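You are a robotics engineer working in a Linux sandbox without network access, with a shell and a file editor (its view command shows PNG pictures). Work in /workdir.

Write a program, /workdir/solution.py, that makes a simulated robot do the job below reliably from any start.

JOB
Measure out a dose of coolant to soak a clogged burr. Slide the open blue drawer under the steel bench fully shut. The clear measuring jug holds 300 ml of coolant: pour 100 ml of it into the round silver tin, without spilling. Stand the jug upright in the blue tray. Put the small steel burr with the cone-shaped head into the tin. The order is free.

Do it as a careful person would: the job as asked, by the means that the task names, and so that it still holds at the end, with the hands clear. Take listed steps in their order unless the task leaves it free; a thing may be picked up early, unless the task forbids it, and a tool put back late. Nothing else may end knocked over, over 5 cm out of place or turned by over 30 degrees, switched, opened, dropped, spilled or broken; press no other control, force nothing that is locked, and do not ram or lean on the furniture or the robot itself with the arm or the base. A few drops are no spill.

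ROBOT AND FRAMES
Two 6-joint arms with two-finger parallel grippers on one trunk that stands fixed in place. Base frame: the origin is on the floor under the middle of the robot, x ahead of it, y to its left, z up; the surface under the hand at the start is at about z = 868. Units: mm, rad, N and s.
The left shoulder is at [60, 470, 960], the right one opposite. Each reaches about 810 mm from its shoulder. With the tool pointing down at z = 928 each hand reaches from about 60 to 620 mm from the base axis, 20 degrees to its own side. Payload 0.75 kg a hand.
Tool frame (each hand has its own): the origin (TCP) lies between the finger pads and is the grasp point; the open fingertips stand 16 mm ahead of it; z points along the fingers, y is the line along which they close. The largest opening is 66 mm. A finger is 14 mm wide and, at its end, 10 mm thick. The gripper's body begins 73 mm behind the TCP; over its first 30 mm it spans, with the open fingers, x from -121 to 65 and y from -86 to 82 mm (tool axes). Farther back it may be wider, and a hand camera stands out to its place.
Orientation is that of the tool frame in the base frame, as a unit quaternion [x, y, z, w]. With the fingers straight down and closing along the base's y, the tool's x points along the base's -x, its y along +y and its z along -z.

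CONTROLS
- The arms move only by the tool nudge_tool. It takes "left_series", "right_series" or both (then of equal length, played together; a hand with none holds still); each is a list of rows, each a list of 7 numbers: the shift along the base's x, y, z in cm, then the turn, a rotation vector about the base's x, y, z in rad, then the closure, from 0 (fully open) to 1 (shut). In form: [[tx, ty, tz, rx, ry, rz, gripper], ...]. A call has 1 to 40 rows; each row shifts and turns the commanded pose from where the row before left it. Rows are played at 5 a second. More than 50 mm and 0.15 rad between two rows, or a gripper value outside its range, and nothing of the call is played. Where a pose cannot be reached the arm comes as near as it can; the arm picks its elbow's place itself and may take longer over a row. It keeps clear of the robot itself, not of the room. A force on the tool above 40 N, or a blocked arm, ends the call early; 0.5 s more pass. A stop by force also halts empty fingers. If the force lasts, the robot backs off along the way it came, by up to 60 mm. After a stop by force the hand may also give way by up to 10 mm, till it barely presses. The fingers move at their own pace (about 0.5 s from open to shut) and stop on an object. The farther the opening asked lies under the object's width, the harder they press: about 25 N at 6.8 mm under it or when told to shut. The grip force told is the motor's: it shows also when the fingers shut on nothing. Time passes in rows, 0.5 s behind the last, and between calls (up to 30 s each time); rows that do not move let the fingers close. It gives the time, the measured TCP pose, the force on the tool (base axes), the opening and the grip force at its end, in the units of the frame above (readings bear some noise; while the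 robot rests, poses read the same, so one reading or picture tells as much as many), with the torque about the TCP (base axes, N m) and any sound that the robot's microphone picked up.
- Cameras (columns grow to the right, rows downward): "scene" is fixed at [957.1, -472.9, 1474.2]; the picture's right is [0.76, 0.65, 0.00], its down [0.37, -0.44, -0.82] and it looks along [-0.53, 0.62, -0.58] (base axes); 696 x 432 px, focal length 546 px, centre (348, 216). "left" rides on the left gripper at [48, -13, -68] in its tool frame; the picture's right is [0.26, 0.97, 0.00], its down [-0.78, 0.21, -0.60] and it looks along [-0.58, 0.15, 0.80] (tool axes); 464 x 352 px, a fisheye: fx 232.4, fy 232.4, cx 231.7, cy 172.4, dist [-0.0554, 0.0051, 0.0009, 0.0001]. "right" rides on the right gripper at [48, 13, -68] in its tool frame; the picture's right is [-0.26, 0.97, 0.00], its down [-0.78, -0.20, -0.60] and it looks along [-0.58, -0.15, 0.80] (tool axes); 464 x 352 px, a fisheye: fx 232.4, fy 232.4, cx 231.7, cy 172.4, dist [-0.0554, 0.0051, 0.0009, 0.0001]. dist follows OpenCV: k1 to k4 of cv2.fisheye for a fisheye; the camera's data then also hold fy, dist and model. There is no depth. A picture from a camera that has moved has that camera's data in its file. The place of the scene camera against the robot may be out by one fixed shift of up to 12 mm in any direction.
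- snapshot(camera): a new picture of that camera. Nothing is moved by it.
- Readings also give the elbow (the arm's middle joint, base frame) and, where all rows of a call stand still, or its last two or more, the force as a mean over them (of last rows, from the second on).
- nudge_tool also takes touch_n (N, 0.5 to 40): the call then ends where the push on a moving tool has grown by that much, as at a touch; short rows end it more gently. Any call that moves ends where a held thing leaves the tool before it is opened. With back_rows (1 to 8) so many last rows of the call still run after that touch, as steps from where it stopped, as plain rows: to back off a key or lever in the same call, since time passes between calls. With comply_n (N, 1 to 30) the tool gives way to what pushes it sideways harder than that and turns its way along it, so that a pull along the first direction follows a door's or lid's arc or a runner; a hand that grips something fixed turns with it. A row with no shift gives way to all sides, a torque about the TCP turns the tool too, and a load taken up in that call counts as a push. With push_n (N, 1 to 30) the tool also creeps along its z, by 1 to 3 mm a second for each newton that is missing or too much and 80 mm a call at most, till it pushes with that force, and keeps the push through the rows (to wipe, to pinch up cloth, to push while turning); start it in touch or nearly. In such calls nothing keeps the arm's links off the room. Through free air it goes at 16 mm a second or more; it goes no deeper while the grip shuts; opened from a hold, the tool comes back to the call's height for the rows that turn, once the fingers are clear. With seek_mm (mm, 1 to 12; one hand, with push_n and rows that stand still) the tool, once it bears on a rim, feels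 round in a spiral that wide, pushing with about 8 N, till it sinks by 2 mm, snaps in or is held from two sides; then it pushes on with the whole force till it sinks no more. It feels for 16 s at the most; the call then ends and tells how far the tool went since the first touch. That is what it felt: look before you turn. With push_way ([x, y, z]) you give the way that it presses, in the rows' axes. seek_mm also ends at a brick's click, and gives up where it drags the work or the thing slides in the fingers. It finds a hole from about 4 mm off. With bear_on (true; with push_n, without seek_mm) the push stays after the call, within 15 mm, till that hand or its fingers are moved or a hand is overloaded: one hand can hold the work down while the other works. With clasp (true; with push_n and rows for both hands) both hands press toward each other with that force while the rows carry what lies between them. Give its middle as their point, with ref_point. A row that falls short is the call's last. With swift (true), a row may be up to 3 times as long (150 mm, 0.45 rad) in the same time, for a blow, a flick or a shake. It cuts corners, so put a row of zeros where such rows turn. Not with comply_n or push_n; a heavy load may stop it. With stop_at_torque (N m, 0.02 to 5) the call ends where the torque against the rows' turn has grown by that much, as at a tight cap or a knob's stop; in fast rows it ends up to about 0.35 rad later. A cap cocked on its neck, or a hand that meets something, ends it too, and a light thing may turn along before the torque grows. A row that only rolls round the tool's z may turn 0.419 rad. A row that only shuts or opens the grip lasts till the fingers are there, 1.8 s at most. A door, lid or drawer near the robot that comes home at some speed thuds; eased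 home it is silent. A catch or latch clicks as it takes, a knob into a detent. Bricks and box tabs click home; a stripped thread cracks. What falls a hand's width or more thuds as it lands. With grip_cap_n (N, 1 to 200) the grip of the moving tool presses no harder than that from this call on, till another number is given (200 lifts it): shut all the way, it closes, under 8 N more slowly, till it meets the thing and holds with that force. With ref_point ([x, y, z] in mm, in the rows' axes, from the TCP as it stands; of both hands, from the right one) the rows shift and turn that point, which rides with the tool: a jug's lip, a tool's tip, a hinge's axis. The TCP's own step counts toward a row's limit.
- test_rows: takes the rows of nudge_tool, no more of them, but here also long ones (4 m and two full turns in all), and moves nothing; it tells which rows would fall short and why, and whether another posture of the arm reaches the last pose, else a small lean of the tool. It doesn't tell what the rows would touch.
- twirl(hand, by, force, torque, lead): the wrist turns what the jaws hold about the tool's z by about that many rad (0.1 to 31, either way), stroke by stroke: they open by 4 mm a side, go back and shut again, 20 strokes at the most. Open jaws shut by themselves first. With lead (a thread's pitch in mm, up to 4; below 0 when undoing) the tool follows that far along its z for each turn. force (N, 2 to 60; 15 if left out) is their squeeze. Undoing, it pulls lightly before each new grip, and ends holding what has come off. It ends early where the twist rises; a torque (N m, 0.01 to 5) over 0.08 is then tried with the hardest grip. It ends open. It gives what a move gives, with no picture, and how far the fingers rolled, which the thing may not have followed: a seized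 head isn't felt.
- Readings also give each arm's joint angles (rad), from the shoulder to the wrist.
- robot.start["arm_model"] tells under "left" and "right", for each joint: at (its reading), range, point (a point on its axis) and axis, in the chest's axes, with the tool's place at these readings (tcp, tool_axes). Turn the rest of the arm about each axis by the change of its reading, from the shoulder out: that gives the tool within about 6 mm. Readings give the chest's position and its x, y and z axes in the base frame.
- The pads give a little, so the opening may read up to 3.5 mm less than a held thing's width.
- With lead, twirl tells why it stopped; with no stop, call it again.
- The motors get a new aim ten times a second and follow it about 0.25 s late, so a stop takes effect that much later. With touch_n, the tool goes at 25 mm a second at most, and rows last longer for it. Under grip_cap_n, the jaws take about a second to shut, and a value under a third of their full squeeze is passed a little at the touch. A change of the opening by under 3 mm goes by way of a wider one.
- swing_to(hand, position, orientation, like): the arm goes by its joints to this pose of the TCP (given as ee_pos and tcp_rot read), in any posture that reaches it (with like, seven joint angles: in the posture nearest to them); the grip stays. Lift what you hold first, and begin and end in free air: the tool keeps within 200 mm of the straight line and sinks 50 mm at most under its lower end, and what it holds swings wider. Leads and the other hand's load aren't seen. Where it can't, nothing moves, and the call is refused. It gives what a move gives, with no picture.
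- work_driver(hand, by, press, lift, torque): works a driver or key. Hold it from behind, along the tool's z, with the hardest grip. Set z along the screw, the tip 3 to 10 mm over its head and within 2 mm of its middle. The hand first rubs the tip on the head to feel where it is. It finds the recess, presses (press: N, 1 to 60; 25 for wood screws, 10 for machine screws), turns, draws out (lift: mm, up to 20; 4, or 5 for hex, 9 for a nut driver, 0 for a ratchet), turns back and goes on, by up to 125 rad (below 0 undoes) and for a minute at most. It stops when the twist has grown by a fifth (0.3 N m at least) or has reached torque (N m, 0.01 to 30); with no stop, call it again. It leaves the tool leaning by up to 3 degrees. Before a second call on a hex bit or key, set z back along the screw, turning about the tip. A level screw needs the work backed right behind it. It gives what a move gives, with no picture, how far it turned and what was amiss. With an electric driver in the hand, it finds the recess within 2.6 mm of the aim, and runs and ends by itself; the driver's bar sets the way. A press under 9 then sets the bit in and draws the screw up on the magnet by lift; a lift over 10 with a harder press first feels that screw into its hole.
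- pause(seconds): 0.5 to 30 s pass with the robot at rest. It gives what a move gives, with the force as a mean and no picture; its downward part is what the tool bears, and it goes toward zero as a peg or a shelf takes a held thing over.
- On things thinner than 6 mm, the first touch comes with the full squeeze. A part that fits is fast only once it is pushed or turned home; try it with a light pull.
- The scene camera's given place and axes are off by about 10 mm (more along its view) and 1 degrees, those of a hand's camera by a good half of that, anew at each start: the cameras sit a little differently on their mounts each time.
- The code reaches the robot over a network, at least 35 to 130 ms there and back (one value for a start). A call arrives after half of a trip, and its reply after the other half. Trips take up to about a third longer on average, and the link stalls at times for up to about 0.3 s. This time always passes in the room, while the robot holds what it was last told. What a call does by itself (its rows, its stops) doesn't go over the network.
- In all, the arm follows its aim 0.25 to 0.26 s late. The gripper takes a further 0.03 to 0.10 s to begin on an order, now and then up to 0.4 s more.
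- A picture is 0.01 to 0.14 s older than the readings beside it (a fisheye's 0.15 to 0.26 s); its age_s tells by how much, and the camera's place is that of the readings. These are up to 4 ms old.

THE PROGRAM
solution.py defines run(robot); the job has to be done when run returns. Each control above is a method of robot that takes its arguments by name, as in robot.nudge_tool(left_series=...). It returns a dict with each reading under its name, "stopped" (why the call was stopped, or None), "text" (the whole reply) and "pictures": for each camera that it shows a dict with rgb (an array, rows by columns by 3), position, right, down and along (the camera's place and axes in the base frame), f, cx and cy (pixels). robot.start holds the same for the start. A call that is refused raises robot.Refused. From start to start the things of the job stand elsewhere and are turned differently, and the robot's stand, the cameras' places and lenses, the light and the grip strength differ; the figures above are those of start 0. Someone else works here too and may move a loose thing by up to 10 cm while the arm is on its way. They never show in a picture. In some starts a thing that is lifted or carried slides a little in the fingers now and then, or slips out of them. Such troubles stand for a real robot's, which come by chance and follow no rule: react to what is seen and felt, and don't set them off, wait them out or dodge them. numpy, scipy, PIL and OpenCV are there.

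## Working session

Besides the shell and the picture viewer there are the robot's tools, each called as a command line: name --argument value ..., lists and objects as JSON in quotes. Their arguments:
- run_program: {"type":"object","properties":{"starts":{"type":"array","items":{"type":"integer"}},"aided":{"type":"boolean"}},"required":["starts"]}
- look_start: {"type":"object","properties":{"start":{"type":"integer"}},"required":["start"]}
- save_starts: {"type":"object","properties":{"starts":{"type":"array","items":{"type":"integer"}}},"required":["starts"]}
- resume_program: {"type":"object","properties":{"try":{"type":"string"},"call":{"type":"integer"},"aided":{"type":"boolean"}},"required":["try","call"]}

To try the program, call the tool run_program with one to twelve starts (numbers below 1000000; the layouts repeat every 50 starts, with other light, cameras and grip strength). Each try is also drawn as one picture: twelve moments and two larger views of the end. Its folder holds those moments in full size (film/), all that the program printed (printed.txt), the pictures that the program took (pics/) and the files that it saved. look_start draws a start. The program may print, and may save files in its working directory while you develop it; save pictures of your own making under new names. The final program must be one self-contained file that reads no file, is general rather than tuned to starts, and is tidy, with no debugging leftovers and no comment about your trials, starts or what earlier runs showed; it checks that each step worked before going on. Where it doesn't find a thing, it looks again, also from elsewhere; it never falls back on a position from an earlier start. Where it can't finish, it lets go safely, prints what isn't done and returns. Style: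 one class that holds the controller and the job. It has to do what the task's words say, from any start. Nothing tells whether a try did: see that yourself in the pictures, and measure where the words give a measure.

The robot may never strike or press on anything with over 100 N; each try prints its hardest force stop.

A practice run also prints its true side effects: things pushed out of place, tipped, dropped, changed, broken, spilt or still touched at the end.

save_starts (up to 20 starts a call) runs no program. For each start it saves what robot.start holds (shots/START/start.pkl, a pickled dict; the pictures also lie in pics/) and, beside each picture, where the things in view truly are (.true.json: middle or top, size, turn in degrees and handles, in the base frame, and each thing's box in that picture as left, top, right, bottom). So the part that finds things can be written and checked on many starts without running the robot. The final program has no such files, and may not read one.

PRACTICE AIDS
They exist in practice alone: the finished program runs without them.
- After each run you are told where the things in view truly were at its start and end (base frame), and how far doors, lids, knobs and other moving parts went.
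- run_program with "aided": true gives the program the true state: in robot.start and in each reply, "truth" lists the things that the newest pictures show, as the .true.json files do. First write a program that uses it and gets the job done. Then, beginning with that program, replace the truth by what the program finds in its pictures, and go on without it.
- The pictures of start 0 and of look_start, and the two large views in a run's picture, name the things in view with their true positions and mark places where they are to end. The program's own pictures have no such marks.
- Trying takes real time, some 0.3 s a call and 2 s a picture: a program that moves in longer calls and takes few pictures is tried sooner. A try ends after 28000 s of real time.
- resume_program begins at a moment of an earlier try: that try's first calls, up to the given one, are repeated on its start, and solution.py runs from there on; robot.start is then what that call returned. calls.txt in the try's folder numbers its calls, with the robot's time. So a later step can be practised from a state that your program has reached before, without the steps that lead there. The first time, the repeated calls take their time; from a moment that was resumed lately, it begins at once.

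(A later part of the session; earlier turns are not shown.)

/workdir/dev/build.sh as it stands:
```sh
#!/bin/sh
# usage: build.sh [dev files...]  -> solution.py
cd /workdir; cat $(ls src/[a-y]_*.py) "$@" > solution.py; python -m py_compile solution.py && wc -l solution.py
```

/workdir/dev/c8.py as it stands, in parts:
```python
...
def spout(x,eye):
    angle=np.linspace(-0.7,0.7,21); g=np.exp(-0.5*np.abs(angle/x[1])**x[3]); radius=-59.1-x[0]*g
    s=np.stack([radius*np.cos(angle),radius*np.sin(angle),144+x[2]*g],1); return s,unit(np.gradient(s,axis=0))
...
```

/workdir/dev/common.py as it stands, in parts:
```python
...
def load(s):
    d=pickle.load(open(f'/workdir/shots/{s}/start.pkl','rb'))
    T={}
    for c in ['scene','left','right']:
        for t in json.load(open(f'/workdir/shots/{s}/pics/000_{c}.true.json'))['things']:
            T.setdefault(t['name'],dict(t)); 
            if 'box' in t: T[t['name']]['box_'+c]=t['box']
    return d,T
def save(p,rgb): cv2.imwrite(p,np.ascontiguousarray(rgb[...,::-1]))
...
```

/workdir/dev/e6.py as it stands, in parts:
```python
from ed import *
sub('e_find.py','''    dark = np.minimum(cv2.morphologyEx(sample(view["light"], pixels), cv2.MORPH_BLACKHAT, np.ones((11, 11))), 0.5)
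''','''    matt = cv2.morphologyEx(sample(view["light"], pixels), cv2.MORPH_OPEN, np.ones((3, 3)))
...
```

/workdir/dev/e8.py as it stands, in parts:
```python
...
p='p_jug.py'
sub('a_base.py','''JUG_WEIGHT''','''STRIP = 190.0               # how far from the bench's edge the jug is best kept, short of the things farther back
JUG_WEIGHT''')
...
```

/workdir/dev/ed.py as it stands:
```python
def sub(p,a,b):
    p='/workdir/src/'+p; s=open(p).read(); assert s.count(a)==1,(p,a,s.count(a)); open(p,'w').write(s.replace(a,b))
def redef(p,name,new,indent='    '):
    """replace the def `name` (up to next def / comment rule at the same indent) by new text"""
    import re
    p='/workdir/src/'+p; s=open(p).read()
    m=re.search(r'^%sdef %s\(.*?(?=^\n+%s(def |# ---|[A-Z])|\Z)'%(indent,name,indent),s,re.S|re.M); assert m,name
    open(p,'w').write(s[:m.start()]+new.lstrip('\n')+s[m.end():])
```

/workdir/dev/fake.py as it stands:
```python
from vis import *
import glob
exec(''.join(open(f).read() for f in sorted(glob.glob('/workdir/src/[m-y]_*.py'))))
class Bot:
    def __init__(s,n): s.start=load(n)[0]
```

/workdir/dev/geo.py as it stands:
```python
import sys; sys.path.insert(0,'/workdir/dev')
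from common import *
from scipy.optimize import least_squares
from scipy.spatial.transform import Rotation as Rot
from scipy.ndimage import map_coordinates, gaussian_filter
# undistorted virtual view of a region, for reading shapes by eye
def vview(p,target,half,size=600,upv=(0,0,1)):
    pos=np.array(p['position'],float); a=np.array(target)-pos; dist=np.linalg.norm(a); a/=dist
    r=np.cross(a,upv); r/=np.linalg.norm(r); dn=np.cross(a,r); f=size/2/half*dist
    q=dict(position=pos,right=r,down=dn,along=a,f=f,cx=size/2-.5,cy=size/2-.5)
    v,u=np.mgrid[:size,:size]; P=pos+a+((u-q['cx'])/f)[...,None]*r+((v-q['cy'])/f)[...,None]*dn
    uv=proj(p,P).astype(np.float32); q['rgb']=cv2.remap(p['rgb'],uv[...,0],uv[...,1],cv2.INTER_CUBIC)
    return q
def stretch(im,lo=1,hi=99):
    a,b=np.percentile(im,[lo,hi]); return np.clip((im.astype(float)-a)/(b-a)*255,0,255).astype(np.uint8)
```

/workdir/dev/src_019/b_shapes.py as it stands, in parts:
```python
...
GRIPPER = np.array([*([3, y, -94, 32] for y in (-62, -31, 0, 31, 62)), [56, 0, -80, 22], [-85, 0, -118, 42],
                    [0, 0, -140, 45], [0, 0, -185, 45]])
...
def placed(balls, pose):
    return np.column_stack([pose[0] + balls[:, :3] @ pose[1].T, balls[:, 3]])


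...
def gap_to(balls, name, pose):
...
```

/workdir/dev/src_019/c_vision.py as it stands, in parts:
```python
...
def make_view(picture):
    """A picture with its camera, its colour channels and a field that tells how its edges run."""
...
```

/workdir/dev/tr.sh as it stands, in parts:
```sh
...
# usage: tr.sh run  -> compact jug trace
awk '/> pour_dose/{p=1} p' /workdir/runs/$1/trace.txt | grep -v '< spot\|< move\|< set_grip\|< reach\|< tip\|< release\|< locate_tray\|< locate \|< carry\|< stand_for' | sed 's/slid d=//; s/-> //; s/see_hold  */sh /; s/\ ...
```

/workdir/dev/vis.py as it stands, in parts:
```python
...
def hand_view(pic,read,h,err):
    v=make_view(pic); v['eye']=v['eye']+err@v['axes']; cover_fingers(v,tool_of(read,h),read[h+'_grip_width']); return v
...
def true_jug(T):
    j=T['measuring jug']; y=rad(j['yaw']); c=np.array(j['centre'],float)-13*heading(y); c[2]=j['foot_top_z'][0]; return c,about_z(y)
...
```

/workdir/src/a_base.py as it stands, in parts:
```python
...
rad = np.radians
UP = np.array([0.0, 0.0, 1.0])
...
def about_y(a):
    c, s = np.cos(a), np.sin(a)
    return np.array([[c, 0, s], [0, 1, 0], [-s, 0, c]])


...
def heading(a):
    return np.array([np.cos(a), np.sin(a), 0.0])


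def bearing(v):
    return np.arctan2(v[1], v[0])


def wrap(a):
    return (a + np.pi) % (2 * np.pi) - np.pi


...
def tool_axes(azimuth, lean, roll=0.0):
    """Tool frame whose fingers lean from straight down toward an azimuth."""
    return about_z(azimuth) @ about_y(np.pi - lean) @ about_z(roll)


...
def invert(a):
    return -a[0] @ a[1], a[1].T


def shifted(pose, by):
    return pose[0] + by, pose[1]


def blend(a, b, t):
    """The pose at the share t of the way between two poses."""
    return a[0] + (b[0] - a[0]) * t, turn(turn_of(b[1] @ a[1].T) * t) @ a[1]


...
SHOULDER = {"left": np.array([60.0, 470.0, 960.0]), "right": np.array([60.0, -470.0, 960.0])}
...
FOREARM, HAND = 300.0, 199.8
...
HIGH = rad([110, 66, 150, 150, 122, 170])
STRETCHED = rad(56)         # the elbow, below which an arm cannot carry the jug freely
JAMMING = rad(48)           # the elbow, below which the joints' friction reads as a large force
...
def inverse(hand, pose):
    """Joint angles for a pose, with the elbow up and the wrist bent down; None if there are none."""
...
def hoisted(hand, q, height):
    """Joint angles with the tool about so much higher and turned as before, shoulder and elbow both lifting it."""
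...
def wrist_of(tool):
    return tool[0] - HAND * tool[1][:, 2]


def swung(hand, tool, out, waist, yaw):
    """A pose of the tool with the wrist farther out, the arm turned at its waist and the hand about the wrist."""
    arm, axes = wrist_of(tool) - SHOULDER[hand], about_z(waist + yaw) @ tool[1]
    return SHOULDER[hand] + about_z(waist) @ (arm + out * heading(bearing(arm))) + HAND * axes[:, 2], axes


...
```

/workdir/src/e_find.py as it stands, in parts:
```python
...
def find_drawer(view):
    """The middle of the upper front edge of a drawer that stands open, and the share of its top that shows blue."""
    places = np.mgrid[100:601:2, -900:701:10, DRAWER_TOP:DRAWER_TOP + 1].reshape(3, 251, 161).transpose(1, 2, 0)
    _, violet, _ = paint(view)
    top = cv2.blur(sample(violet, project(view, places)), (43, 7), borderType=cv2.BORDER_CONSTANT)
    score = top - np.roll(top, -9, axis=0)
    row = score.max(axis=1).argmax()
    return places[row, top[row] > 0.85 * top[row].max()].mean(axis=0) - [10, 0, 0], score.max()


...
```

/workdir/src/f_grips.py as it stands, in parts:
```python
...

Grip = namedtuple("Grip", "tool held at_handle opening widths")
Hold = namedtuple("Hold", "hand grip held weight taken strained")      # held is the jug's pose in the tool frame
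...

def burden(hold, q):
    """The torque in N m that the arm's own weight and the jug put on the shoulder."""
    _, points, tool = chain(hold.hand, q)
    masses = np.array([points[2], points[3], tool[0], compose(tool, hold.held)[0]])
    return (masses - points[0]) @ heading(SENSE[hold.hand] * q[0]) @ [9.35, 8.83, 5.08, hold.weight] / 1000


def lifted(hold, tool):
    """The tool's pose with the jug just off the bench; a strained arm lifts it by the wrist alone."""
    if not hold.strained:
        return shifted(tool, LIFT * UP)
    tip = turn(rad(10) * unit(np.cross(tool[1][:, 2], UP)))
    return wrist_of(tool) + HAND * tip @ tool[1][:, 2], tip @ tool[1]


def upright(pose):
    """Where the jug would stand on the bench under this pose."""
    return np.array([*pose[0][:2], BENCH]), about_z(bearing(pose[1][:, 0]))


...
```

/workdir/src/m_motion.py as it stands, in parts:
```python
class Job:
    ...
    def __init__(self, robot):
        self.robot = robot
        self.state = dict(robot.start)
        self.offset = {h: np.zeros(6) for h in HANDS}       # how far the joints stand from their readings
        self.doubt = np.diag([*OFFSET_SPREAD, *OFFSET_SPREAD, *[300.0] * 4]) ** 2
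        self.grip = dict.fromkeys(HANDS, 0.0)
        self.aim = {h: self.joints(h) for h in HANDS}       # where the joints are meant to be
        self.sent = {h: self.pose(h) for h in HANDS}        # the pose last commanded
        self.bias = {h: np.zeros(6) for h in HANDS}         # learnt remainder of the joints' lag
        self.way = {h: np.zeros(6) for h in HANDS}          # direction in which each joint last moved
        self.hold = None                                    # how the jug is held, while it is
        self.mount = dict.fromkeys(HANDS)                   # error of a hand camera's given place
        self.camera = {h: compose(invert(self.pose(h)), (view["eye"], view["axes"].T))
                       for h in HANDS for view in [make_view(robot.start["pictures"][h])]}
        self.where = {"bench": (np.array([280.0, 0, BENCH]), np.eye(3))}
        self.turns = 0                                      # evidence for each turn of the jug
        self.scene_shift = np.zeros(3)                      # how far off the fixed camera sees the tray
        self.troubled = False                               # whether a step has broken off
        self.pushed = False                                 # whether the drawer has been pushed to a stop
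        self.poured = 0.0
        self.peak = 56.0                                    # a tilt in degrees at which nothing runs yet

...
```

```bash
cd /workdir && grep -h "STOPPED" runs/*/printed.txt | awk '{print $3}' | sort | uniq -c; grep -h "STOPPED.*swing_to" runs/*/printed.txt | cut -c1-220 | head; ls dev; python - <<'E'
import json,glob,numpy as np
rows=[]
for s in range(40):
    T={}
    for f in glob.glob(f'shots/{s}/pics/*.true.json')+glob.glob(f'shots/{s}/*.true.json'):
        d=json.load(open(f)); d=d if isinstance(d,list) else d.get('things',d)
        for t in d: T[t['name']]=t
    j=T['measuring jug']; y=np.radians(j['yaw']); c=np.array(j['centre'][:2])-13*np.array([np.cos(y),np.sin(y)])
    R=c-[60,-470]; L=c-[60,470]; w=lambda a:(a+180)%360-180
    tr=T['raw tray']; a=np.radians(tr['yaw']); d=c-tr['top'][:2]; u=np.abs([d@[np.cos(a),np.sin(a)],d@[-np.sin(a),np.cos(a)]])-[200,125]
    tin=np.array(T['offcut tin']['centre'][:2])
    rows.append((np.hypot(*R),s,c.round(),np.hypot(*L),w(j['yaw']-np.degrees(np.arctan2(-R[1],-R[0]))),w(j['yaw']-np.degrees(np.arctan2(-L[1],-L[0]))),np.linalg.norm(np.maximum(u,0))-52,(tin-c).round(),np.linalg.norm(tin-c)-97))
for r in sorted(rows,key=lambda r:-r[0]): print('%3d L%-2d %s rL=%3d hR=%4d hL=%4d traygap=%3d tin=%s gap=%d'%r)
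E
```

```text
    167 nudge_tool
a.png
b.png
b1.py
boxfit.py
build.sh
c1.pkl
c1.py
c2.pkl
c2.py
c3.py
c4.pkl
c4.py
c5.py
c6.py
c7.py
c8.py
c9.py
common.py
dbg.py
e2.py
e3.py
e4.py
e5.py
e6.py
e7.py
e8.py
ed.py
f1.py
fake.py
g1.py
g2.py
g3.py
g4.py
g5.py
g6.py
geo.py
jug.png
kin.py
l1.py
l2.py
lib0.py
m0.png
m1.png
m2.png
m3.png
m4.png
m5.png
m6.png
mounts.pkl
p1.py
p2.py
p3.py
p4.py
p5.py
p6.py
plan0.py
r1.py
slides.py
src_019
t1.py
t10.py
t11.py
t2.py
t3.py
t4.py
t5.py
t6.py
t7.py
t8.py
t9.py
tin.png
tr.sh
v1.py
v2.py
v3.py
vis.py
x1.py
x10.py
x11.py
x12.py
x13.py
x14.py
x15.py
x2.py
x3.py
x4.py
x5.py
x6.py
x7.py
x8.py
x9.py
y1.py
y2.py
y3.py
y4.py
749 L36 [704. -87.] rL=851 hR= -37 hL=  33 traygap=191 tin=[-185. -171.] gap=155
739 L19 [644. -17.] rL=760 hR=  52 hL= 129 traygap=198 tin=[-140.  -96.] gap=72
731 L13 [ 700. -115.] rL=867 hR= 145 hL=-142 traygap=103 tin=[ -95. -159.] gap=88
730 L24 [652. -42.] rL=782 hR=  59 hL= 135 traygap= 76 tin=[-132. -178.] gap=124
729 L6  [651. -42.] rL=782 hR= 135 hL=-148 traygap=131 tin=[-148.  -74.] gap=68
723 L10 [609.   0.] rL=722 hR= 151 hL=-127 traygap=121 tin=[-176.  -99.] gap=105
721 L9  [658. -67.] rL=803 hR= 151 hL=-133 traygap= 50 tin=[ -60. -172.] gap=85
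704 L0  [560.  27.] rL=668 hR= -44 hL=  41 traygap=133 tin=[ -17. -182.] gap=85
683 L3  [ 646. -119.] rL=831 hR= -75 hL=   0 traygap=173 tin=[ -94. -199.] gap=122
676 L7  [577. -33.] rL=721 hR= -27 hL=  57 traygap= 72 tin=[ -85. -193.] gap=113
675 L37 [593. -56.] rL=748 hR= -53 hL=  28 traygap=105 tin=[-118. -162.] gap=104
670 L1  [616. -96.] rL=793 hR= 144 hL=-136 traygap= 54 tin=[-203. -168.] gap=166
665 L16 [570. -42.] rL=722 hR= 158 hL=-115 traygap=138 tin=[-177.  -89.] gap=100
663 L18 [487.  38.] rL=607 hR= -68 hL=  26 traygap=121 tin=[  77. -406.] gap=315
653 L4  [595. -95.] rL=778 hR= -58 hL=  23 traygap= 87 tin=[ -76. -189.] gap=106
651 L22 [545. -36.] rL=700 hR= -71 hL=  16 traygap=101 tin=[ -55. -178.] gap=89
643 L33 [568. -75.] rL=744 hR= -40 hL=  43 traygap=102 tin=[ -76. -136.] gap=59
643 L11 [585. -98.] rL=773 hR= 164 hL=-112 traygap=159 tin=[ -40. -170.] gap=77
636 L30 [542. -55.] rL=712 hR= -84 hL=   3 traygap=242 tin=[  16. -175.] gap=78
636 L21 [492.  -3.] rL=640 hR= -52 hL=  42 traygap= 42 tin=[ -84. -157.] gap=80
634 L15 [564. -85.] rL=749 hR= -49 hL=  35 traygap= 74 tin=[-123. -158.] gap=103
634 L5  [534. -49.] rL=703 hR= -24 hL=  64 traygap= 62 tin=[ -67. -170.] gap=85
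633 L26 [537. -54.] rL=708 hR=-122 hL= -33 traygap=104 tin=[  -0. -156.] gap=59
630 L8  [526. -46.] rL=695 hR= 122 hL=-147 traygap=196 tin=[  13. -175.] gap=78
620 L12 [528. -63.] rL=709 hR= -50 hL=  39 traygap=105 tin=[  13. -138.] gap=41
606 L28 [512. -65.] rL=700 hR= -37 hL=  53 traygap= 93 tin=[  79. -157.] gap=78
604 L35 [ 541. -104.] rL=748 hR= -35 hL=  52 traygap= 95 tin=[ -31. -146.] gap=52
603 L17 [466. -24.] rL=639 hR=-112 hL= -14 traygap=115 tin=[ -66. -170.] gap=85
602 L29 [493. -51.] rL=677 hR=-135 hL= -40 traygap= 95 tin=[ 106. -177.] gap=109
600 L20 [487. -47.] rL=670 hR=  38 hL= 133 traygap=109 tin=[  61. -177.] gap=90
598 L25 [501. -65.] rL=693 hR= -67 hL=  25 traygap=106 tin=[  14. -165.] gap=68
595 L31 [463. -32.] rL=643 hR= 154 hL=-106 traygap=146 tin=[  65. -171.] gap=86
589 L32 [ 529. -113.] rL=748 hR= -32 hL=  56 traygap=153 tin=[  94. -180.] gap=106
584 L38 [471. -55.] rL=666 hR= 139 hL=-123 traygap=160 tin=[  89. -243.] gap=161
577 L39 [448. -42.] rL=642 hR=-156 hL= -56 traygap= 97 tin=[ 121. -295.] gap=221
556 L23 [437. -61.] rL=651 hR= -64 hL=  37 traygap=206 tin=[ 108. -160.] gap=95
544 L2  [415. -57.] rL=635 hR=-163 hL= -57 traygap=177 tin=[ 115. -172.] gap=110
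531 L34 [ 487. -153.] rL=755 hR= 152 hL=-115 traygap=222 tin=[ -40. -154.] gap=62
522 L27 [ 448. -121.] rL=706 hR= 135 hL=-125 traygap= 87 tin=[ 111. -270.] gap=195
515 L14 [406. -88.] rL=656 hR=-150 hL= -44 traygap=194 tin=[ 140. -240.] gap=181
```

```bash
cd /workdir && python - <<'E'
import json,glob,numpy as np,collections
names=collections.Counter(); out=collections.defaultdict(set)
for s in range(40):
    T={}
    for f in glob.glob(f'shots/{s}/pics/*.true.json')+glob.glob(f'shots/{s}/*.true.json'):
        d=json.load(open(f)); d=d if isinstance(d,list) else d.get('things',d)
        for t in d: T[t['name']]=t
    names.update(T.keys())
    b=T.get('cone burr')
    if not b: continue
    for n,t in T.items():
        if n in('measuring jug','offcut tin','raw tray','blue parts tray','cone burr'): continue
        c=t.get('centre') or t.get('top'); out[n].add((tuple(b['centre'][:2]),tuple(c),t['yaw'],tuple(t['size'])))
print(names)
for n,v in out.items():
    if 'drawer' in n: continue
    print(n)
    for x in sorted(v)[:9]: print('   ',x)
E
python - <<'E'
import pickle,glob,collections
out=collections.defaultdict(set)
for r in glob.glob('/workdir/runs/02[34]*/log.pkl'):
    L=pickle.load(open(r,'rb')); T=L[min(len(L)-1,25)]['T']; b=L[0]['T'].get('cone burr')
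    for n,t in T.items():
        c=t.get('centre') or t.get('top')
        if b and c[2]>870 and c[0]<800 and n not in('measuring jug','offcut tin','raw tray','blue parts tray','cone burr'): out[n].add((tuple(b['centre'][:2]),tuple(c),t['yaw'],tuple(t['size'])))
for n,v in out.items():
    print(n)
    for x in sorted(v)[:9]: print('   ',x)
E
```

```text
index card
    ((463.0, -350.0), (644.0, -315.0, 881.0), -103.0, (127.0, 76.0, 2.0))
    ((463.0, -350.0), (665.0, -270.0, 881.0), -96.0, (127.0, 76.0, 2.0))
    ((463.0, -300.0), (665.0, -220.0, 881.0), -96.0, (127.0, 76.0, 2.0))
    ((463.0, -250.0), (665.0, -170.0, 881.0), -96.0, (127.0, 76.0, 2.0))
    ((513.0, -400.0), (715.0, -320.0, 881.0), -96.0, (127.0, 76.0, 2.0))
    ((513.0, -350.0), (715.0, -270.0, 881.0), -96.0, (127.0, 76.0, 2.0))
    ((513.0, -300.0), (684.0, -270.0, 883.0), -95.0, (127.0, 76.0, 2.0))
    ((513.0, -300.0), (715.0, -220.0, 881.0), -96.0, (127.0, 76.0, 2.0))
    ((563.0, -350.0), (765.0, -270.0, 881.0), -96.0, (127.0, 76.0, 2.0))
plug gauge
    ((463.0, -350.0), (670.0, -525.0, 887.0), -70.0, (16.0, 14.0, 85.0))
    ((463.0, -300.0), (670.0, -475.0, 887.0), -70.0, (16.0, 14.0, 85.0))
    ((463.0, -250.0), (670.0, -425.0, 887.0), -70.0, (16.0, 14.0, 85.0))
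    ((513.0, -400.0), (720.0, -575.0, 887.0), -70.0, (16.0, 14.0, 85.0))
    ((513.0, -350.0), (720.0, -525.0, 887.0), -70.0, (16.0, 14.0, 85.0))
    ((513.0, -300.0), (720.0, -475.0, 887.0), -70.0, (16.0, 14.0, 85.0))
    ((563.0, -350.0), (770.0, -525.0, 887.0), -70.0, (16.0, 14.0, 85.0))
rubber stamp
    ((463.0, -350.0), (760.0, -575.0, 919.0), -80.0, (62.0, 32.0, 78.0))
    ((463.0, -300.0), (760.0, -525.0, 919.0), -80.0, (62.0, 32.0, 78.0))
    ((463.0, -250.0), (760.0, -475.0, 919.0), -80.0, (62.0, 32.0, 78.0))
green parts tray
    ((463.0, -350.0), (740.0, -825.0, 900.0), -91.0, (400.0, 250.0, 40.0))
    ((463.0, -250.0), (740.0, -725.0, 900.0), -91.0, (400.0, 250.0, 40.0))Traceback (most recent call last):
  File "<stdin>", line 13, in <module>
KeyError: 'yaw'
```

```bash
cd /workdir && cat dev/vis.py | head -40; cat dev/g5.py; ls runs/024_start3/pics | sed -n 1,5p
```

```text
import sys; sys.path.insert(0,'/workdir/dev')
from geo import *
import os
for f in ['a_base','b_shapes','c_vision','d_outlines','e_find','f_grips']:
    if os.path.exists(f'/workdir/src/{f}.py'): exec(open(f'/workdir/src/{f}.py').read())
np.set_printoptions(precision=1,suppress=True,linewidth=200)
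def show(view,outline,pose,half=110,size=330,centre=None,col=(255,0,0),txt=''):
    P,T=outline((view['eye']-pose[0])@pose[1]); P=pose[0]+P@pose[1].T
    p=dict(view); p['position']=view['eye']; p['right'],p['down'],p['along']=view['axes']
    v=vview(p,P.mean(0) if centre is None else centre,half,size); im=np.ascontiguousarray(v['rgb'])
    draw(im,proj(v,P),1,col,True); cv2.putText(im,txt,(3,14),0,0.45,(255,255,0),1,cv2.LINE_AA); return im
def tool_of(read,h): return np.array(read[h+'_ee_pos'],float),Rotation.from_quat(read[h+'_tcp_rot']).as_matrix()
def hand_view(pic,read,h,err):
    v=make_view(pic); v['eye']=v['eye']+err@v['axes']; cover_fingers(v,tool_of(read,h),read[h+'_grip_width']); return v
_ME={}
def mount(s,h):
    fn='/workdir/dev/mounts.pkl'
    if not _ME and os.path.exists(fn): _ME.update(pickle.load(open(fn,'rb')))
    if (s,h) not in _ME:
        d,T=load(s); _ME[s,h]=mount_error(make_view(d['pictures'][h]),tool_of(d,h))[0]; pickle.dump(_ME,open(fn,'wb'))
    return _ME[s,h]
def start_view(s,c):
    d,T=load(s)
    return (make_view(d['pictures'][c]) if c=='scene' else hand_view(d['pictures'][c],d,c,mount(s,c))),T
def true_jug(T):
    j=T['measuring jug']; y=rad(j['yaw']); c=np.array(j['centre'],float)-13*heading(y); c[2]=j['foot_top_z'][0]; return c,about_z(y)
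def true_tin(T): return np.array(T['offcut tin']['centre'],float)-25*UP,np.eye(3)
def seek(v,outline,pose,span=60,step=4):
    P,Tn=(p@pose[1].T for p in outline((v['eye']-pose[0])@pose[1])); g=np.mgrid[-span:span+1:step,-span:span+1:step,0:1].reshape(3,-1).T
    sc=agreement(blur(v['edges'],1.5),*across(v,pose[0]+g[:,None]+P,Tn)).mean(1); return pose[0]+g[sc.argmax()],pose[1]
from fake import *
import time,traceback
D=np.degrees
class Fake(Job):
    def __init__(j,n,jit=None):
        d,T=load(n); j.now={}; j.grip=dict.fromkeys(HANDS,0.); j.hold=None
        j.aim={h:inverse(h,(SHOULDER[h]+[250,SENSE[h]*20,170],tool_axes(0,rad(20)))) for h in HANDS}
        r=T['raw tray']; j.poured=0.; j.peak=56.; j.out=[]; j.troubled=False
        j.where=dict(bench=(np.array([T['left bench drawer']['handles'][0][0]+95,0,880.]),np.eye(3)),tin=true_tin(T),jug=true_jug(T),tray=(np.array([*r['top'][:2],880.]),about_z(rad(r['yaw']))))
        if jit is not None:
            for k in ('jug','tin'):
                while True:
                    p=shifted(j.where[k],jit.uniform(30,100)*heading(jit.uniform(0,7))); o=j.where['tin' if k=='jug' else 'jug']
                    if np.linalg.norm(p[0]-o[0])>135 and p[0][0]>j.where['bench'][0][0]+(60 if k=='jug' else 40) and np.linalg.norm((p[0]-SHOULDER['right'])[:2])<(745 if k=='jug' else 620) and gap_to(placed(JUG_BALLS,p),'tray',j.where['tray'])>5: break
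                if jit.random()<0.5: j.where[k]=p
        j.camera={h:compose(invert(tool_of(d,h)),(v['eye'],v['axes'].T)) for h in HANDS for v in [make_view(d['pictures'][h])]}
        j.tmax=0; j.t=time.time()
    def pose(j,h): return forward(h,j.aim[h])
    def width(j,h): return (21 if j.hold.grip.at_handle else 4) if j.holds_jug(h) else 66
    def follow(j,h,path,speed=100,learn=True):
        j.tmax=max(j.tmax,time.time()-j.t); j.t=time.time()
        j.aim[h]=path[-1]
        if j.holds_jug(h): j.st.append((max(burden(j.hold,q) for q in path),min(D(q[2]) for q in path),compose(j.pose(h),j.hold.held)[0][2]-BENCH,max((compose(forward(h,q),j.hold.held)[0][0]-j.where['bench'][0][0],compose(forward(h,q),j.hold.held)[0][1]) for q in path)))
    def settle(j,*a): pass
    def resync(j,*a): pass
    def set_grip(j,*a): pass
    def ease_off(j,*a): pass
    def forget(j,*a): pass
    def locate(j,*a): pass
    def locate_tray(j,*a): pass
    def tray_from_scene(j): return None
    def feel(j,h,*a): j.move(h,shifted(j.pose(h),-14*UP))
    def look(j,c): return None
    def spot(j,*a): return True
    def search(j,*a): return j.where['tin']
    def call(j,*a,**k): pass
    def gauge(j,t): return j.poured
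    def see_hold(j): return False
    def last_look(j,h): return j.where['jug']
    def instalments(j,way,roll,tin):
        j.st=[]; j.tip(way,roll,0,68,1); j.tip(way,roll,68,0,1); j.poured=100.; j.hold=j.hold._replace(weight=3.)
        j.out.append('POUR %d/%d q%d'%(round(D(way-bearing(tin[0]-SHOULDER['right']))),round(D(roll)),min(s[1] for s in j.st)))
    def take_jug(j,h,g):
        j.st=[]; super().take_jug(h,g); rk=[i for i,G in enumerate(GRIPS) if any(x is g for x in G)][0]
        j.out.append('%s%d%s%s %.1f/%d'%(h[0].upper(),rk,'h' if g.at_handle else 'r','*' if j.hold.strained else '',burden(j.hold,j.aim[h]),D(j.aim[h][2])))
    def carry(j,p):
        j.st=[]; super().carry(p); hi=sum(s[2]>60 for s in j.st)
        j.out.append('>(%d,%d,%d)%s b%.1f'%(p[0][0]-j.where['bench'][0][0],p[0][1],D(bearing(p[1][:,0])),' H%d'%hi if hi else '',max(s[0] for s in j.st))+(' X%d,%d'%max(s[3] for s in j.st) if max(s[3] for s in j.st)[0]>300 else ''))
if __name__=='__main__':
  a=sys.argv[1:]; jit=None
  if a and a[0]=='j': jit=np.random.default_rng(int(a[1])); a=a[2:]
  for n in (map(int,a) if a else range(40)):
    j=Fake(n,jit); t0=time.time(); w=dict(j.where)
    try: j.pour_dose(); j.stow_jug(); j.out.append('room%d'%j.room_in_tray(j.where['jug'])); j.let_go()
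    except Exception as e: j.out.append('EXC '+repr(e)+str([f.name for f in traceback.extract_tb(e.__traceback__)][1:])+str([w[k][0][:2].round() for k in('jug','tin')]))
    print(n,' '.join(j.out),'%.0fs/%.0f'%(time.time()-t0,j.tmax),flush=True)
000_left.json
000_left.png
000_right.json
000_right.png
000_scene.json
```

```bash
cd /workdir/dev && cat > ll.py <<'E'
from vis import *
import glob,pickle,sys
def logview(e):
    v=make_view(e['pic']); return v
ims=[]
for r in sorted(glob.glob('/workdir/runs/02[34]_*/log.pkl')):
    import solution
    sys.modules['solution']=solution
    L=pickle.load(open(r,'rb')); k=0
    tr=open(r.replace('log.pkl','trace.txt')).read().split('\n')
    ns=[(int(l.split()[0]),l) for l in tr if '< last_look' in l][:2]
    for n,l in ns:
        e=[e for e in L if e['n']==n][0]; h=e['cam']
        v=hand_view(e['pic'],e['read'],h,np.zeros(3)); 
        if e['mount'][h] is not None: v=hand_view(e['pic'],e['read'],h,e['mount'][h])
        tp=true_jug(e['T']); 
        im=np.ascontiguousarray(e['pic']['rgb']).copy()
        print(r[14:-8],l[:90],'w',e['read'][h+'_grip_width'])
        if 'None' in l and len(ims)<4: ims.append(im)
Image.fromarray(np.vstack([np.hstack(ims[:2]),np.hstack(ims[2:])])).save('a.png')
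E
sed -i 's/^import glob,pickle,sys/import glob,pickle,sys\nsys.path.insert(0,"\/workdir")\nfrom PIL import Image/' ll.py; python ll.py 2>&1 | tail -40
```

```text
023_start1  78 128.3 < last_look [right] -> ([613. -96. 878.] yaw-2 tilt0.4)  w 65.9
023_start1 107 196.8 < last_look [right] -> ([ 531. -454.  877.] yaw-116 tilt0.5)  w 65.6
023_start10  81 143.6 < last_look [right] -> ([610.   6. 877.] yaw12 tilt1.8)  w 65.8
023_start10 106 211.8 < last_look [right] -> ([ 530. -250.  879.] yaw-80 tilt0.9)  w 66.0
023_start7  84 137.6 < last_look [right] -> ([584. -33. 882.] yaw-167 tilt0.7)  w 66.0
023_start7 103 173.6 < last_look [right] -> ([482. -44. 882.] yaw177 tilt0.3)  w 66.2
023_start9  81 155.0 < last_look [right] -> ([654. -64. 881.] yaw5 tilt0.6)  w 65.9
023_start9 111 228.0 < last_look [right] -> ([ 514. -170.  881.] yaw-74 tilt0.5)  w 65.8
024_start0  82 150.0 < last_look [left] -> ([565.  31. 881.] yaw179 tilt1.4)  w 65.9
024_start0 106 196.1 < last_look [right] -> ([478.   8. 880.] yaw-172 tilt0.5)  w 65.5
024_start13  76 142.3 < last_look [right] -> ([ 699. -124.  881.] yaw-6 tilt0.1)  w 66.0
024_start13 106 223.2 < last_look [right] -> ([ 594. -473.  879.] yaw-109 tilt0.2)  w 65.4
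024_start19  80 144.2 < last_look [right] -> ([638. -12. 880.] yaw-90 tilt1.1)  w 66.1
024_start2  77 140.5 < last_look [right] -> ([419. -59. 881.] yaw67 tilt0.8)  w 66.0
024_start2 106 191.9 < last_look [right] -> ([ 418. -121.  878.] yaw173 tilt1.5)  w 65.3
024_start24  79 141.4 < last_look [right] -> ([658. -35. 881.] yaw-85 tilt1.4)  w 65.8
024_start3  86 137.9 < last_look [right] -> None  w 65.8
024_start3  98 155.6 < last_look [right] -> None  w 65.8
024_start36  88 147.9 < last_look [right] -> ([713. -92. 880.] yaw173 tilt0.2)  w 65.7
024_start36 119 205.4 < last_look [right] -> ([551. -97. 881.] yaw156 tilt0.6)  w 66.0
024_start37  80 141.9 < last_look [left] -> ([609. -58. 881.] yaw165 tilt1.1)  w 65.7
024_start4  81 136.8 < last_look [right] -> None  w 66.1
024_start4  88 151.1 < last_look [right] -> None  w 66.1
024_start5  87 145.5 < last_look [right] -> ([531. -49. 881.] yaw-163 tilt0.4)  w 65.9
024_start5 235 367.7 < last_look [left] -> ([507. -49. 882.] yaw168 tilt0.2)  w 65.9
024_start57  84 142.6 < last_look [right] -> ([582. -30. 881.] yaw-167 tilt0.2)  w 65.6
024_start57 107 182.5 < last_look [right] -> ([476. -51. 883.] yaw169 tilt0.2)  w 66.1
024_start6  77 136.8 < last_look [right] -> ([655. -37. 880.] yaw-9 tilt0.5)  w 65.9
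024_start6 124 227.0 < last_look [right] -> ([697. -90. 879.] yaw-15 tilt1.1)  w 65.9
```

View /workdir/dev/a.png

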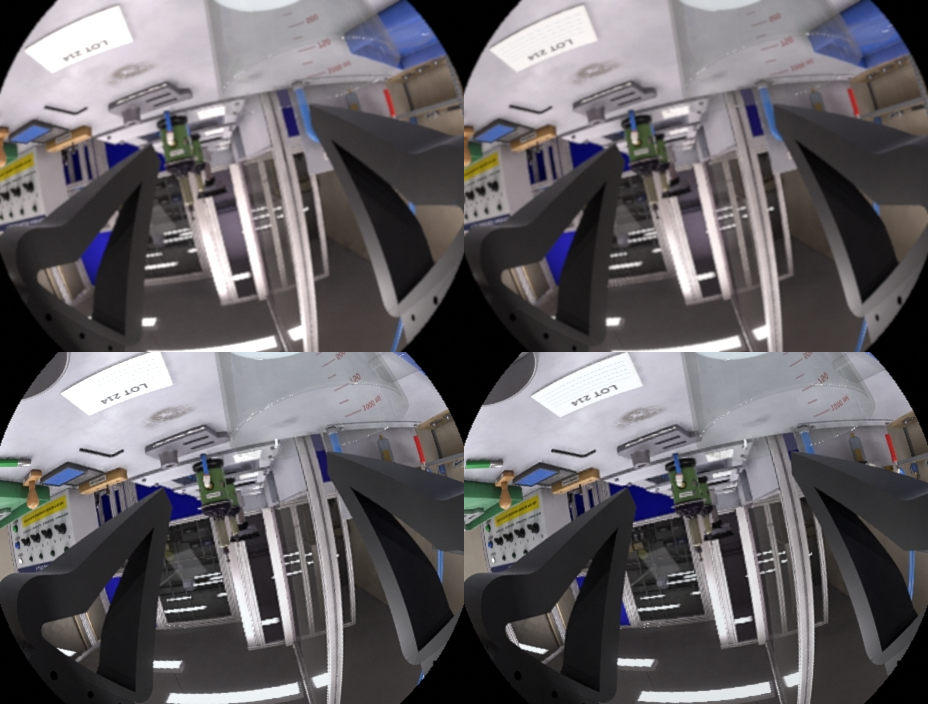

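```bash
cd /workdir && for s in 2 37 19 13; do echo == $s; awk '/> shut_drawer/{p=1} /> put_burr/{p=0} p' runs/024_start$s/trace.txt | sed 's/  */ /g; s/\. / /g; s/\.\]/]/g; s/yaw.*tilt[0-9.]*)//; s/r=\[[^]]*\]//; s/-> None//; s/w=[0-9.]*//' | grep -v "set_grip" | cut -c1-130; done
```

```text
== 2
 21 44.0 > shut_drawer []
 23 47.6 < see_drawer [[330 180 835]] -> [302 180 835] 
 25 48.5 < see_drawer [[302 180 835]] -> [302 175 835] 
 25 48.5 > push_drawer [[302 175 835],6]
 28 57.1 < move [left,([259 28 814] ,80]  p=[259 28 814] e=[-0 1 -0]   F=[0.8, -1.3, 5.2]
 29 61.7 < move [left,([321 28 814] ,20]  p=[319 26 814] e=[-2 -1 0]   F=[-9.5, 16.3, 5.7]
 30 63.5 < move [left,([325 28 814] ,5]  p=[322 26 814] e=[-3 -1 0]   F=[-10.2, 16.2, 5.6]
 31 65.4 < move [left,([329 28 814] ,5]  p=[327 27 814] e=[-3 -1 0]   F=[-10.7, 16.8, 4.5]
 32 67.2 < move [left,([333 28 814] ,5]  p=[331 26 814] e=[-3 -1 -0]   F=[-10.0, 16.7, 6.0]
 33 69.1 < move [left,([337 28 814] ,5]  p=[335 27 814] e=[-2 -1 0]   F=[-9.9, 17.8, 4.8]
 34 70.9 < move [left,([341 28 814] ,5]  p=[339 27 814] e=[-2 -1 0]   F=[-9.9, 13.8, 4.6]
 35 72.5 < move [left,([345 28 814] ,5]  p=[343 26 814] e=[-2 -1 0]   F=[-10.4, 18.5, 4.5]
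 36 74.1 < move [left,([349 28 814] ,5]  p=[345 25 814] e=[-5 -2 -0]   F=[-13.2, 15.1, 5.3]
 37 75.9 < move [left,([353 28 814] ,5]  p=[345 25 813] e=[-9 -3 -0]   F=[-18.2, 21.4, 5.8]
 38 78.5 < move [left,([259 28 814] ,60]  p=[261 29 813] e=[ 2 1 -1]   F=[5.1, -16.3, -7.4]
 39 80.5 < move [left,([259 28 924] ]  p=[260 29 923] e=[ 0 1 -1]   F=[0.4, 0.9, -9.4]
 40 81.9 < push_drawer  
 42 85.3 < see_drawer [[352 175 835]]  
 42 85.3 < shut_drawer  
== 37
 21 42.6 > shut_drawer []
 23 46.3 < see_drawer [[330 180 835]] -> [314 185 835] 
 25 47.3 < see_drawer [[314 185 835]] -> [312 185 835] 
 25 47.3 > push_drawer [[312 185 835],6]
 28 56.1 < move [left,([269 38 814] ,80]  p=[270 37 816] e=[ 1 -1 2]   F=[1.4, -2.8, 5.7]
 29 61.0 < move [left,([333 38 814] ,20]  p=[328 37 812] e=[-6 -1 -2]   F=[-10.7, 15.4, 6.7]
 30 62.8 < move [left,([337 38 814] ,5]  p=[330 37 812] e=[-7 -1 -2]   F=[-11.7, 16.0, 4.9]
 31 64.4 < move [left,([341 38 814] ,5]  p=[336 37 812] e=[-6 -1 -2]   F=[-11.1, 16.8, 3.6]
 32 66.2 < move [left,([345 38 814] ,5]  p=[338 37 812] e=[-7 -1 -2]   F=[-10.8, 14.0, 4.6]
 33 68.1 < move [left,([349 38 814] ,5]  p=[343 37 812] e=[-7 -1 -2]   F=[-10.0, 8.2, 6.3]
 34 69.7 < move [left,([353 38 814] ,5]  p=[347 37 812] e=[-7 -1 -2]   F=[-11.7, 15.7, 5.0]
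 35 71.5 < move [left,([357 38 814] ,5]  p=[351 37 812] e=[-6 -1 -2]   F=[-11.2, 15.1, 5.4]
 36 73.3 < move [left,([361 38 814] ,5]  p=[352 36 812] e=[-9 -1 -2]   F=[-15.6, 19.1, 4.4]
 37 75.2 < move [left,([365 38 814] ,5]  p=[352 36 812] e=[-13 -2 -2]   F=[-18.5, 19.6, 7.6]
 38 78.0 < move [left,([269 38 814] ,60]  p=[268 41 811] e=[-1 3 -2]   F=[5.9, -16.2, -8.6]
 39 80.1 < move [left,([269 38 924] ]  p=[268 39 921] e=[-2 1 -3]   F=[-1.0, 1.2, -10.5]
 40 82.4 < push_drawer  
 42 85.9 < see_drawer [[362 185 835]]  
 42 85.9 < shut_drawer  
== 19
 21 40.6 > shut_drawer []
 23 44.6 < see_drawer [[330 180 835]] -> [294 195 835] 
 25 45.8 < see_drawer [[294 195 835]] -> [292 195 835] 
 25 45.8 > push_drawer [[292 195 835],6]
 28 54.0 < move [left,([249 45 814] ,80]  p=[248 44 814] e=[-1 -1 1]   F=[1.4, -2.3, 5.3]
 29 58.9 < move [left,([313 45 814] ,20]  p=[309 41 813] e=[-4 -4 -0]   F=[-10.0, 14.6, 4.9]
 30 60.7 < move [left,([317 45 814] ,5]  p=[313 42 814] e=[-4 -3 -0]   F=[-9.6, 13.9, 0.4]
 31 62.5 < move [left,([321 45 814] ,5]  p=[318 42 814] e=[-3 -3 0]   F=[-11.5, 14.8, 4.3]
 32 64.3 < move [left,([325 45 814] ,5]  p=[321 41 814] e=[-4 -4 1]   F=[-9.8, 13.6, 5.8]
 33 66.0 < move [left,([329 45 814] ,5]  p=[325 42 814] e=[-4 -3 0]   F=[-10.5, 15.2, 5.2]
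 34 67.8 < move [left,([333 45 814] ,5]  p=[330 41 814] e=[-3 -4 0]   F=[-9.2, 16.0, 4.3]
 35 69.6 < move [left,([337 45 814] ,5]  p=[334 41 814] e=[-3 -4 -0]   F=[-10.8, 17.3, 3.5]
 36 71.5 < move [left,([341 45 814] ,5]  p=[336 41 814] e=[-5 -4 1]   F=[-9.7, 12.2, 0.9]
 37 73.3 < move [left,([345 45 814] ,5]  p=[340 41 815] e=[-5 -4 1]   F=[-11.3, 10.7, 6.5]
 38 75.1 < move [left,([349 45 814] ,5]  p=[341 40 813] e=[-8 -5 -1]   F=[-14.8, 11.9, 6.6]
 39 76.8 < move [left,([353 45 814] ,5]  p=[341 38 812] e=[-12 -7 -2]   F=[-20.8, 18.7, 6.0]
 40 79.8 < move [left,([249 45 814] ,60]  p=[250 46 812] e=[ 1 1 -2]   F=[4.5, -15.6, -9.1]
 41 81.8 < move [left,([249 45 924] ]  p=[248 45 922] e=[-1 -0 -2]   F=[1.2, 1.0, -10.2]
 42 83.3 < push_drawer  
 44 87.1 < see_drawer [[342 195 835]]  
 44 87.1 < shut_drawer  
== 13
 21 42.1 > shut_drawer []
 23 46.4 < see_drawer [[330 180 835]] -> [404 190 835] 
 25 47.7 < see_drawer [[404 190 835]] -> [406 160 835] 
 25 47.7 > push_drawer [[406 160 835],6]
 28 56.5 < move [left,([359 14 809] ,80]  p=[358 14 808] e=[-1 -1 -1]   F=[-3.7, 12.8, 6.2]
 29 61.1 < move [left,([420 14 809] ,20]  p=[418 13 810] e=[-1 -1 1]   F=[-11.8, 13.8, 9.4]
 30 62.9 < move [left,([424 14 809] ,5]  p=[422 13 810] e=[-2 -1 1]   F=[-9.7, 9.5, 7.3]
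 31 64.7 < move [left,([428 14 809] ,5]  p=[427 13 810] e=[-1 -2 0]   F=[-11.2, 15.7, 7.8]
 32 66.5 < move [left,([432 14 809] ,5]  p=[430 13 809] e=[-2 -2 -0]   F=[-12.7, 13.1, 7.6]
 33 68.3 < move [left,([436 14 809] ,5]  p=[433 13 809] e=[-2 -2 0]   F=[-11.5, 14.2, 8.1]
 34 70.1 < move [left,([440 14 809] ,5]  p=[437 13 809] e=[-3 -2 -0]   F=[-11.6, 13.4, 6.7]
 35 71.9 < move [left,([444 14 809] ,5]  p=[439 12 809] e=[-5 -2 -0]   F=[-16.4, 17.4, 9.2]
 37 74.4 < move [left,([448 14 809] ,5] -> stopped in row 6 (left hand): the force on the tool passed its limit at 40 N (the readi
 38 76.8 < move [left,([359 14 809] ,60]  p=[357 19 804] e=[-2 4 -6]   F=[7.4, -13.6, -10.0]
 39 78.8 < move [left,([359 14 919] ]  p=[357 18 915] e=[-2 3 -5]   F=[1.9, -1.7, -9.0]
 40 80.2 < push_drawer  
 42 85.0 < see_drawer [[456 160 835]]  
 42 85.0 < shut_drawer  
```

```bash
cd /workdir && python - <<'E'
import pickle,sys,glob
import solution
for r in ('024_start2','024_start4'):
    L=pickle.load(open(f'runs/{r}/log.pkl','rb')); print(L[-1]['T']['left bench drawer'], L[-1]['where']['bench'][0])
E
for r in runs/02[34]_*; do echo -n "$r "; awk '/> push_drawer/{p=1} /< push_drawer/{p=0} p' $r/trace.txt | grep ",5\]" | tail -3 | sed 's/.*(\[\([^]]*\)\].*tilt\([0-9.]*\)).*p=\[ *\([0-9]*\).*F=\[\([^,]*\),.*/\2 \3 \4 |/; s/.*stopped.*/STOP/' | tr '\n' ' '; echo; done
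```

```text
{'name': 'left bench drawer', 'centre': [499.0, 150.0, 780.0], 'handles': [[321.0, 150.0, 800.0]], 'moves': 'slides', 'axis': [-1.0, 0.0, 0.0], 'now': 1.2, 'shut_open': [0.0, 360.0]} [349.   0. 880.]
{'name': 'left bench drawer', 'centre': [501.0, 150.0, 780.0], 'handles': [[322.0, 150.0, 800.0]], 'moves': 'slides', 'axis': [-1.0, 0.0, 0.0], 'now': -0.0, 'shut_open': [0.0, 360.0]} [340.   0. 880.]
runs/023_start1 150.0 342 -11.3 | 150.0 342 -14.4 | 150.0 342 -18.3 | 
runs/023_start10 150.0 342 -11.2 | 150.0 342 -17.1 | 150.0 342 -20.1 | 
runs/023_start7 150.0 342 -10.5 | 150.0 344 -15.1 | 150.0 344 -19.0 | 
runs/023_start9 150.0 392 -12.6 | 150.0 393 -16.6 | 150.0 393 -22.0 | 
runs/024_start0 150.0 345 -10.2 | 150.0 346 -16.6 | 150.0 346 -21.4 | 
runs/024_start13 126.0 437 -11.6 | 126.0 439 -16.4 | 126.0 438 0.9 | 
runs/024_start19 150.0 340 -11.3 | 150.0 341 -14.8 | 150.0 341 -20.8 | 
runs/024_start2 150.0 343 -10.4 | 150.0 345 -13.2 | 150.0 345 -18.2 | 
runs/024_start24 138.0 393 -14.7 | 138.0 393 -19.1 | 138.0 393 -22.2 | 
runs/024_start3 150.0 394 -17.2 | 150.0 394 -25.2 | 150.0 395 -33.1 | 
runs/024_start36 126.0 395 -10.3 | 126.0 395 -19.2 | 126.0 394 -0.1 | 
runs/024_start37 150.0 351 -11.2 | 150.0 352 -15.6 | 150.0 352 -18.5 | 
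runs/024_start4 150.0 339 -13.4 | 150.0 339 -16.5 | 150.0 339 -19.8 | 
runs/024_start5 150.0 387 -13.3 | 150.0 387 -19.4 | 150.0 387 -22.5 | 
runs/024_start57 150.0 344 -13.5 | 150.0 344 -17.7 | 150.0 344 -22.3 | 
runs/024_start6 150.0 393 -17.8 | 150.0 393 -20.4 | 150.0 393 -25.3 | 
```

```bash
cd /workdir/dev && rm -rf src_024 && cp -r ../src src_024 && python - <<'E'
from ed import *
sub('e_find.py','top[row] > 0.85 * top[row].max()','top[row] >= 0.85 * top[row].max()')
sub('a_base.py','STRETCHED = rad(56)         # the elbow, below which an arm cannot carry the jug freely','STRETCHED = rad(54)         # the elbow, below which an arm cannot move the jug freely')
redef('a_base.py','swing','''
def swing(hand, start, goal, bulge):
    """Poses of the tool, all as high and as tilted as the goal, that swing round from the start's place to it.

    Halfway they stray from the even course by bulge: outward in mm, and at the waist and the wrist in rad.
    """
    def polar(tool):
        arm = wrist_of(tool) - SHOULDER[hand]
        return np.array([np.hypot(arm[0], arm[1]), bearing(arm), wrap(bearing(tool[1][:, 2]) - bearing(arm))])

    t = np.linspace(1, 0, 100)[:, None]
    poses = [swung(hand, goal, *step) for step in (polar(start) - polar(goal)) * t + 4 * t * (1 - t) * bulge]
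    ends = np.array([[position, position + 60 * axes[:, 2]] for position, axes in poses])
    gone = np.r_[0, (np.linalg.norm(np.diff(ends, axis=0), axis=2).max(axis=1) + 1e-6).cumsum()]
    return [poses[k] for k in np.searchsorted(gone, np.linspace(0, gone[-1], int(gone[-1] / 20) + 2))]
''','')
sub('a_base.py','''        self.mount = dict.fromkeys''','''        self.missed = []                                    # where the wrist was to be in grips that failed
        self.mount = dict.fromkeys''')
p='/workdir/src/f_grips.py'; s=open(p).read()
i=s.index('Grip = namedtuple'); j=s.index('def burden')
s=s[:i]+'''Grip = namedtuple("Grip", "tool held at_handle opening widths nod firmness")
Hold = namedtuple("Hold", "hand grip held weight")      # held is the jug's pose in the tool frame; a slid jug weighs nothing


def handle_grip(lean, height, firmness):
    """The fingers pinch the handle, and in shutting brace their tips against the wall."""
    axes = tool_axes(np.pi, rad(lean))
    tool = np.array([43 + height / 11, 0, height]) - 16 * axes[:, 2], axes
    return Grip(tool, invert(shifted(tool, [8, 0, 0])), True, 66, (15, 30), rad(lean - 50) / 2, firmness)


def rim_grips(lean, depth, ahead, firmness):
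    """One finger inside the wall and one outside, anywhere but at the handle or the spout."""
    for side in rad([*range(45, 146, 10), *range(-145, -44, 10)]):
        for way in (side + np.pi / 2, side - np.pi / 2):
            axes = tool_axes(way, rad(lean))
            tips = 55 * heading(side) + ahead * heading(way) + (145 - depth) * UP
            tool = tips - axes @ [3.5, 0, 16], axes
            if gap_to(placed(GRIPPER, tool), "jug", (np.zeros(3), np.eye(3))) > -6:
                yield Grip(tool, invert(tool), False, 36, (0.5, 18), rad(17), firmness)


HANDLE = handle_grip(50, 55, 0.2)       # the one grip that the jug is lifted with; the others only slide it
GRIPS = [HANDLE, handle_grip(62, 60, 0.17), handle_grip(72, 75, 0.14),
         *rim_grips(45, 33, 26, 0.14), *rim_grips(55, 18, 18, 0.07), *rim_grips(60, 14, 18, 0)]


def way_in(hand, grip, tool):
    """Joint angles on the way to a grip, from where the hand looks: along the fingers to the handle, from above to the rim."""
    q, before = inverse(hand, tool), shifted(tool, -80 * tool[1][:, 2])
    nodding = before[1] @ about_y(grip.nod)
    looking = wrist_of(before) + HAND * nodding[:, 2], nodding
    between = [inverse(hand, blend(before, tool, 0.5))] if grip.at_handle else [hoisted(hand, q, 55), hoisted(hand, q, 24)]
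    return [inverse(hand, looking), inverse(hand, before), *between, q]


'''+s[j:]
open(p,'w').write(s)
E
python - <<'E'
import re
p='/workdir/src/f_grips.py'; s=open(p).read()
i=s.index('def lifted'); j=s.index('def upright'); s=s[:i]+s[j:]
open(p,'w').write(s)
E
python - <<'E'
from vis import *
for g in GRIPS[:4]+GRIPS[-1:]:
    n=g.tool[1]@about_y(g.nod); print(np.degrees(np.arccos(-g.tool[1][2,2])),np.degrees(np.arccos(-n[2,2])), (placed(GRIPPER,g.tool)[:,2]-GRIPPER[:,3]).min(), gap_to(placed(GRIPPER,g.tool),'jug',(np.zeros(3),np.eye(3))))
print(len(GRIPS))
E
```

```text
Traceback (most recent call last):
  File "<stdin>", line 20, in <module>
  File "/workdir/dev/ed.py", line 2, in sub
    p='/workdir/src/'+p; s=open(p).read(); assert s.count(a)==1,(p,a,s.count(a)); open(p,'w').write(s.replace(a,b))
                                                  ^^^^^^^^^^^^^
AssertionError: ('/workdir/src/a_base.py', '        self.mount = dict.fromkeys', 0)
Traceback (most recent call last):
  File "<stdin>", line 3, in <module>
AttributeError: 'list' object has no attribute 'tool'
```

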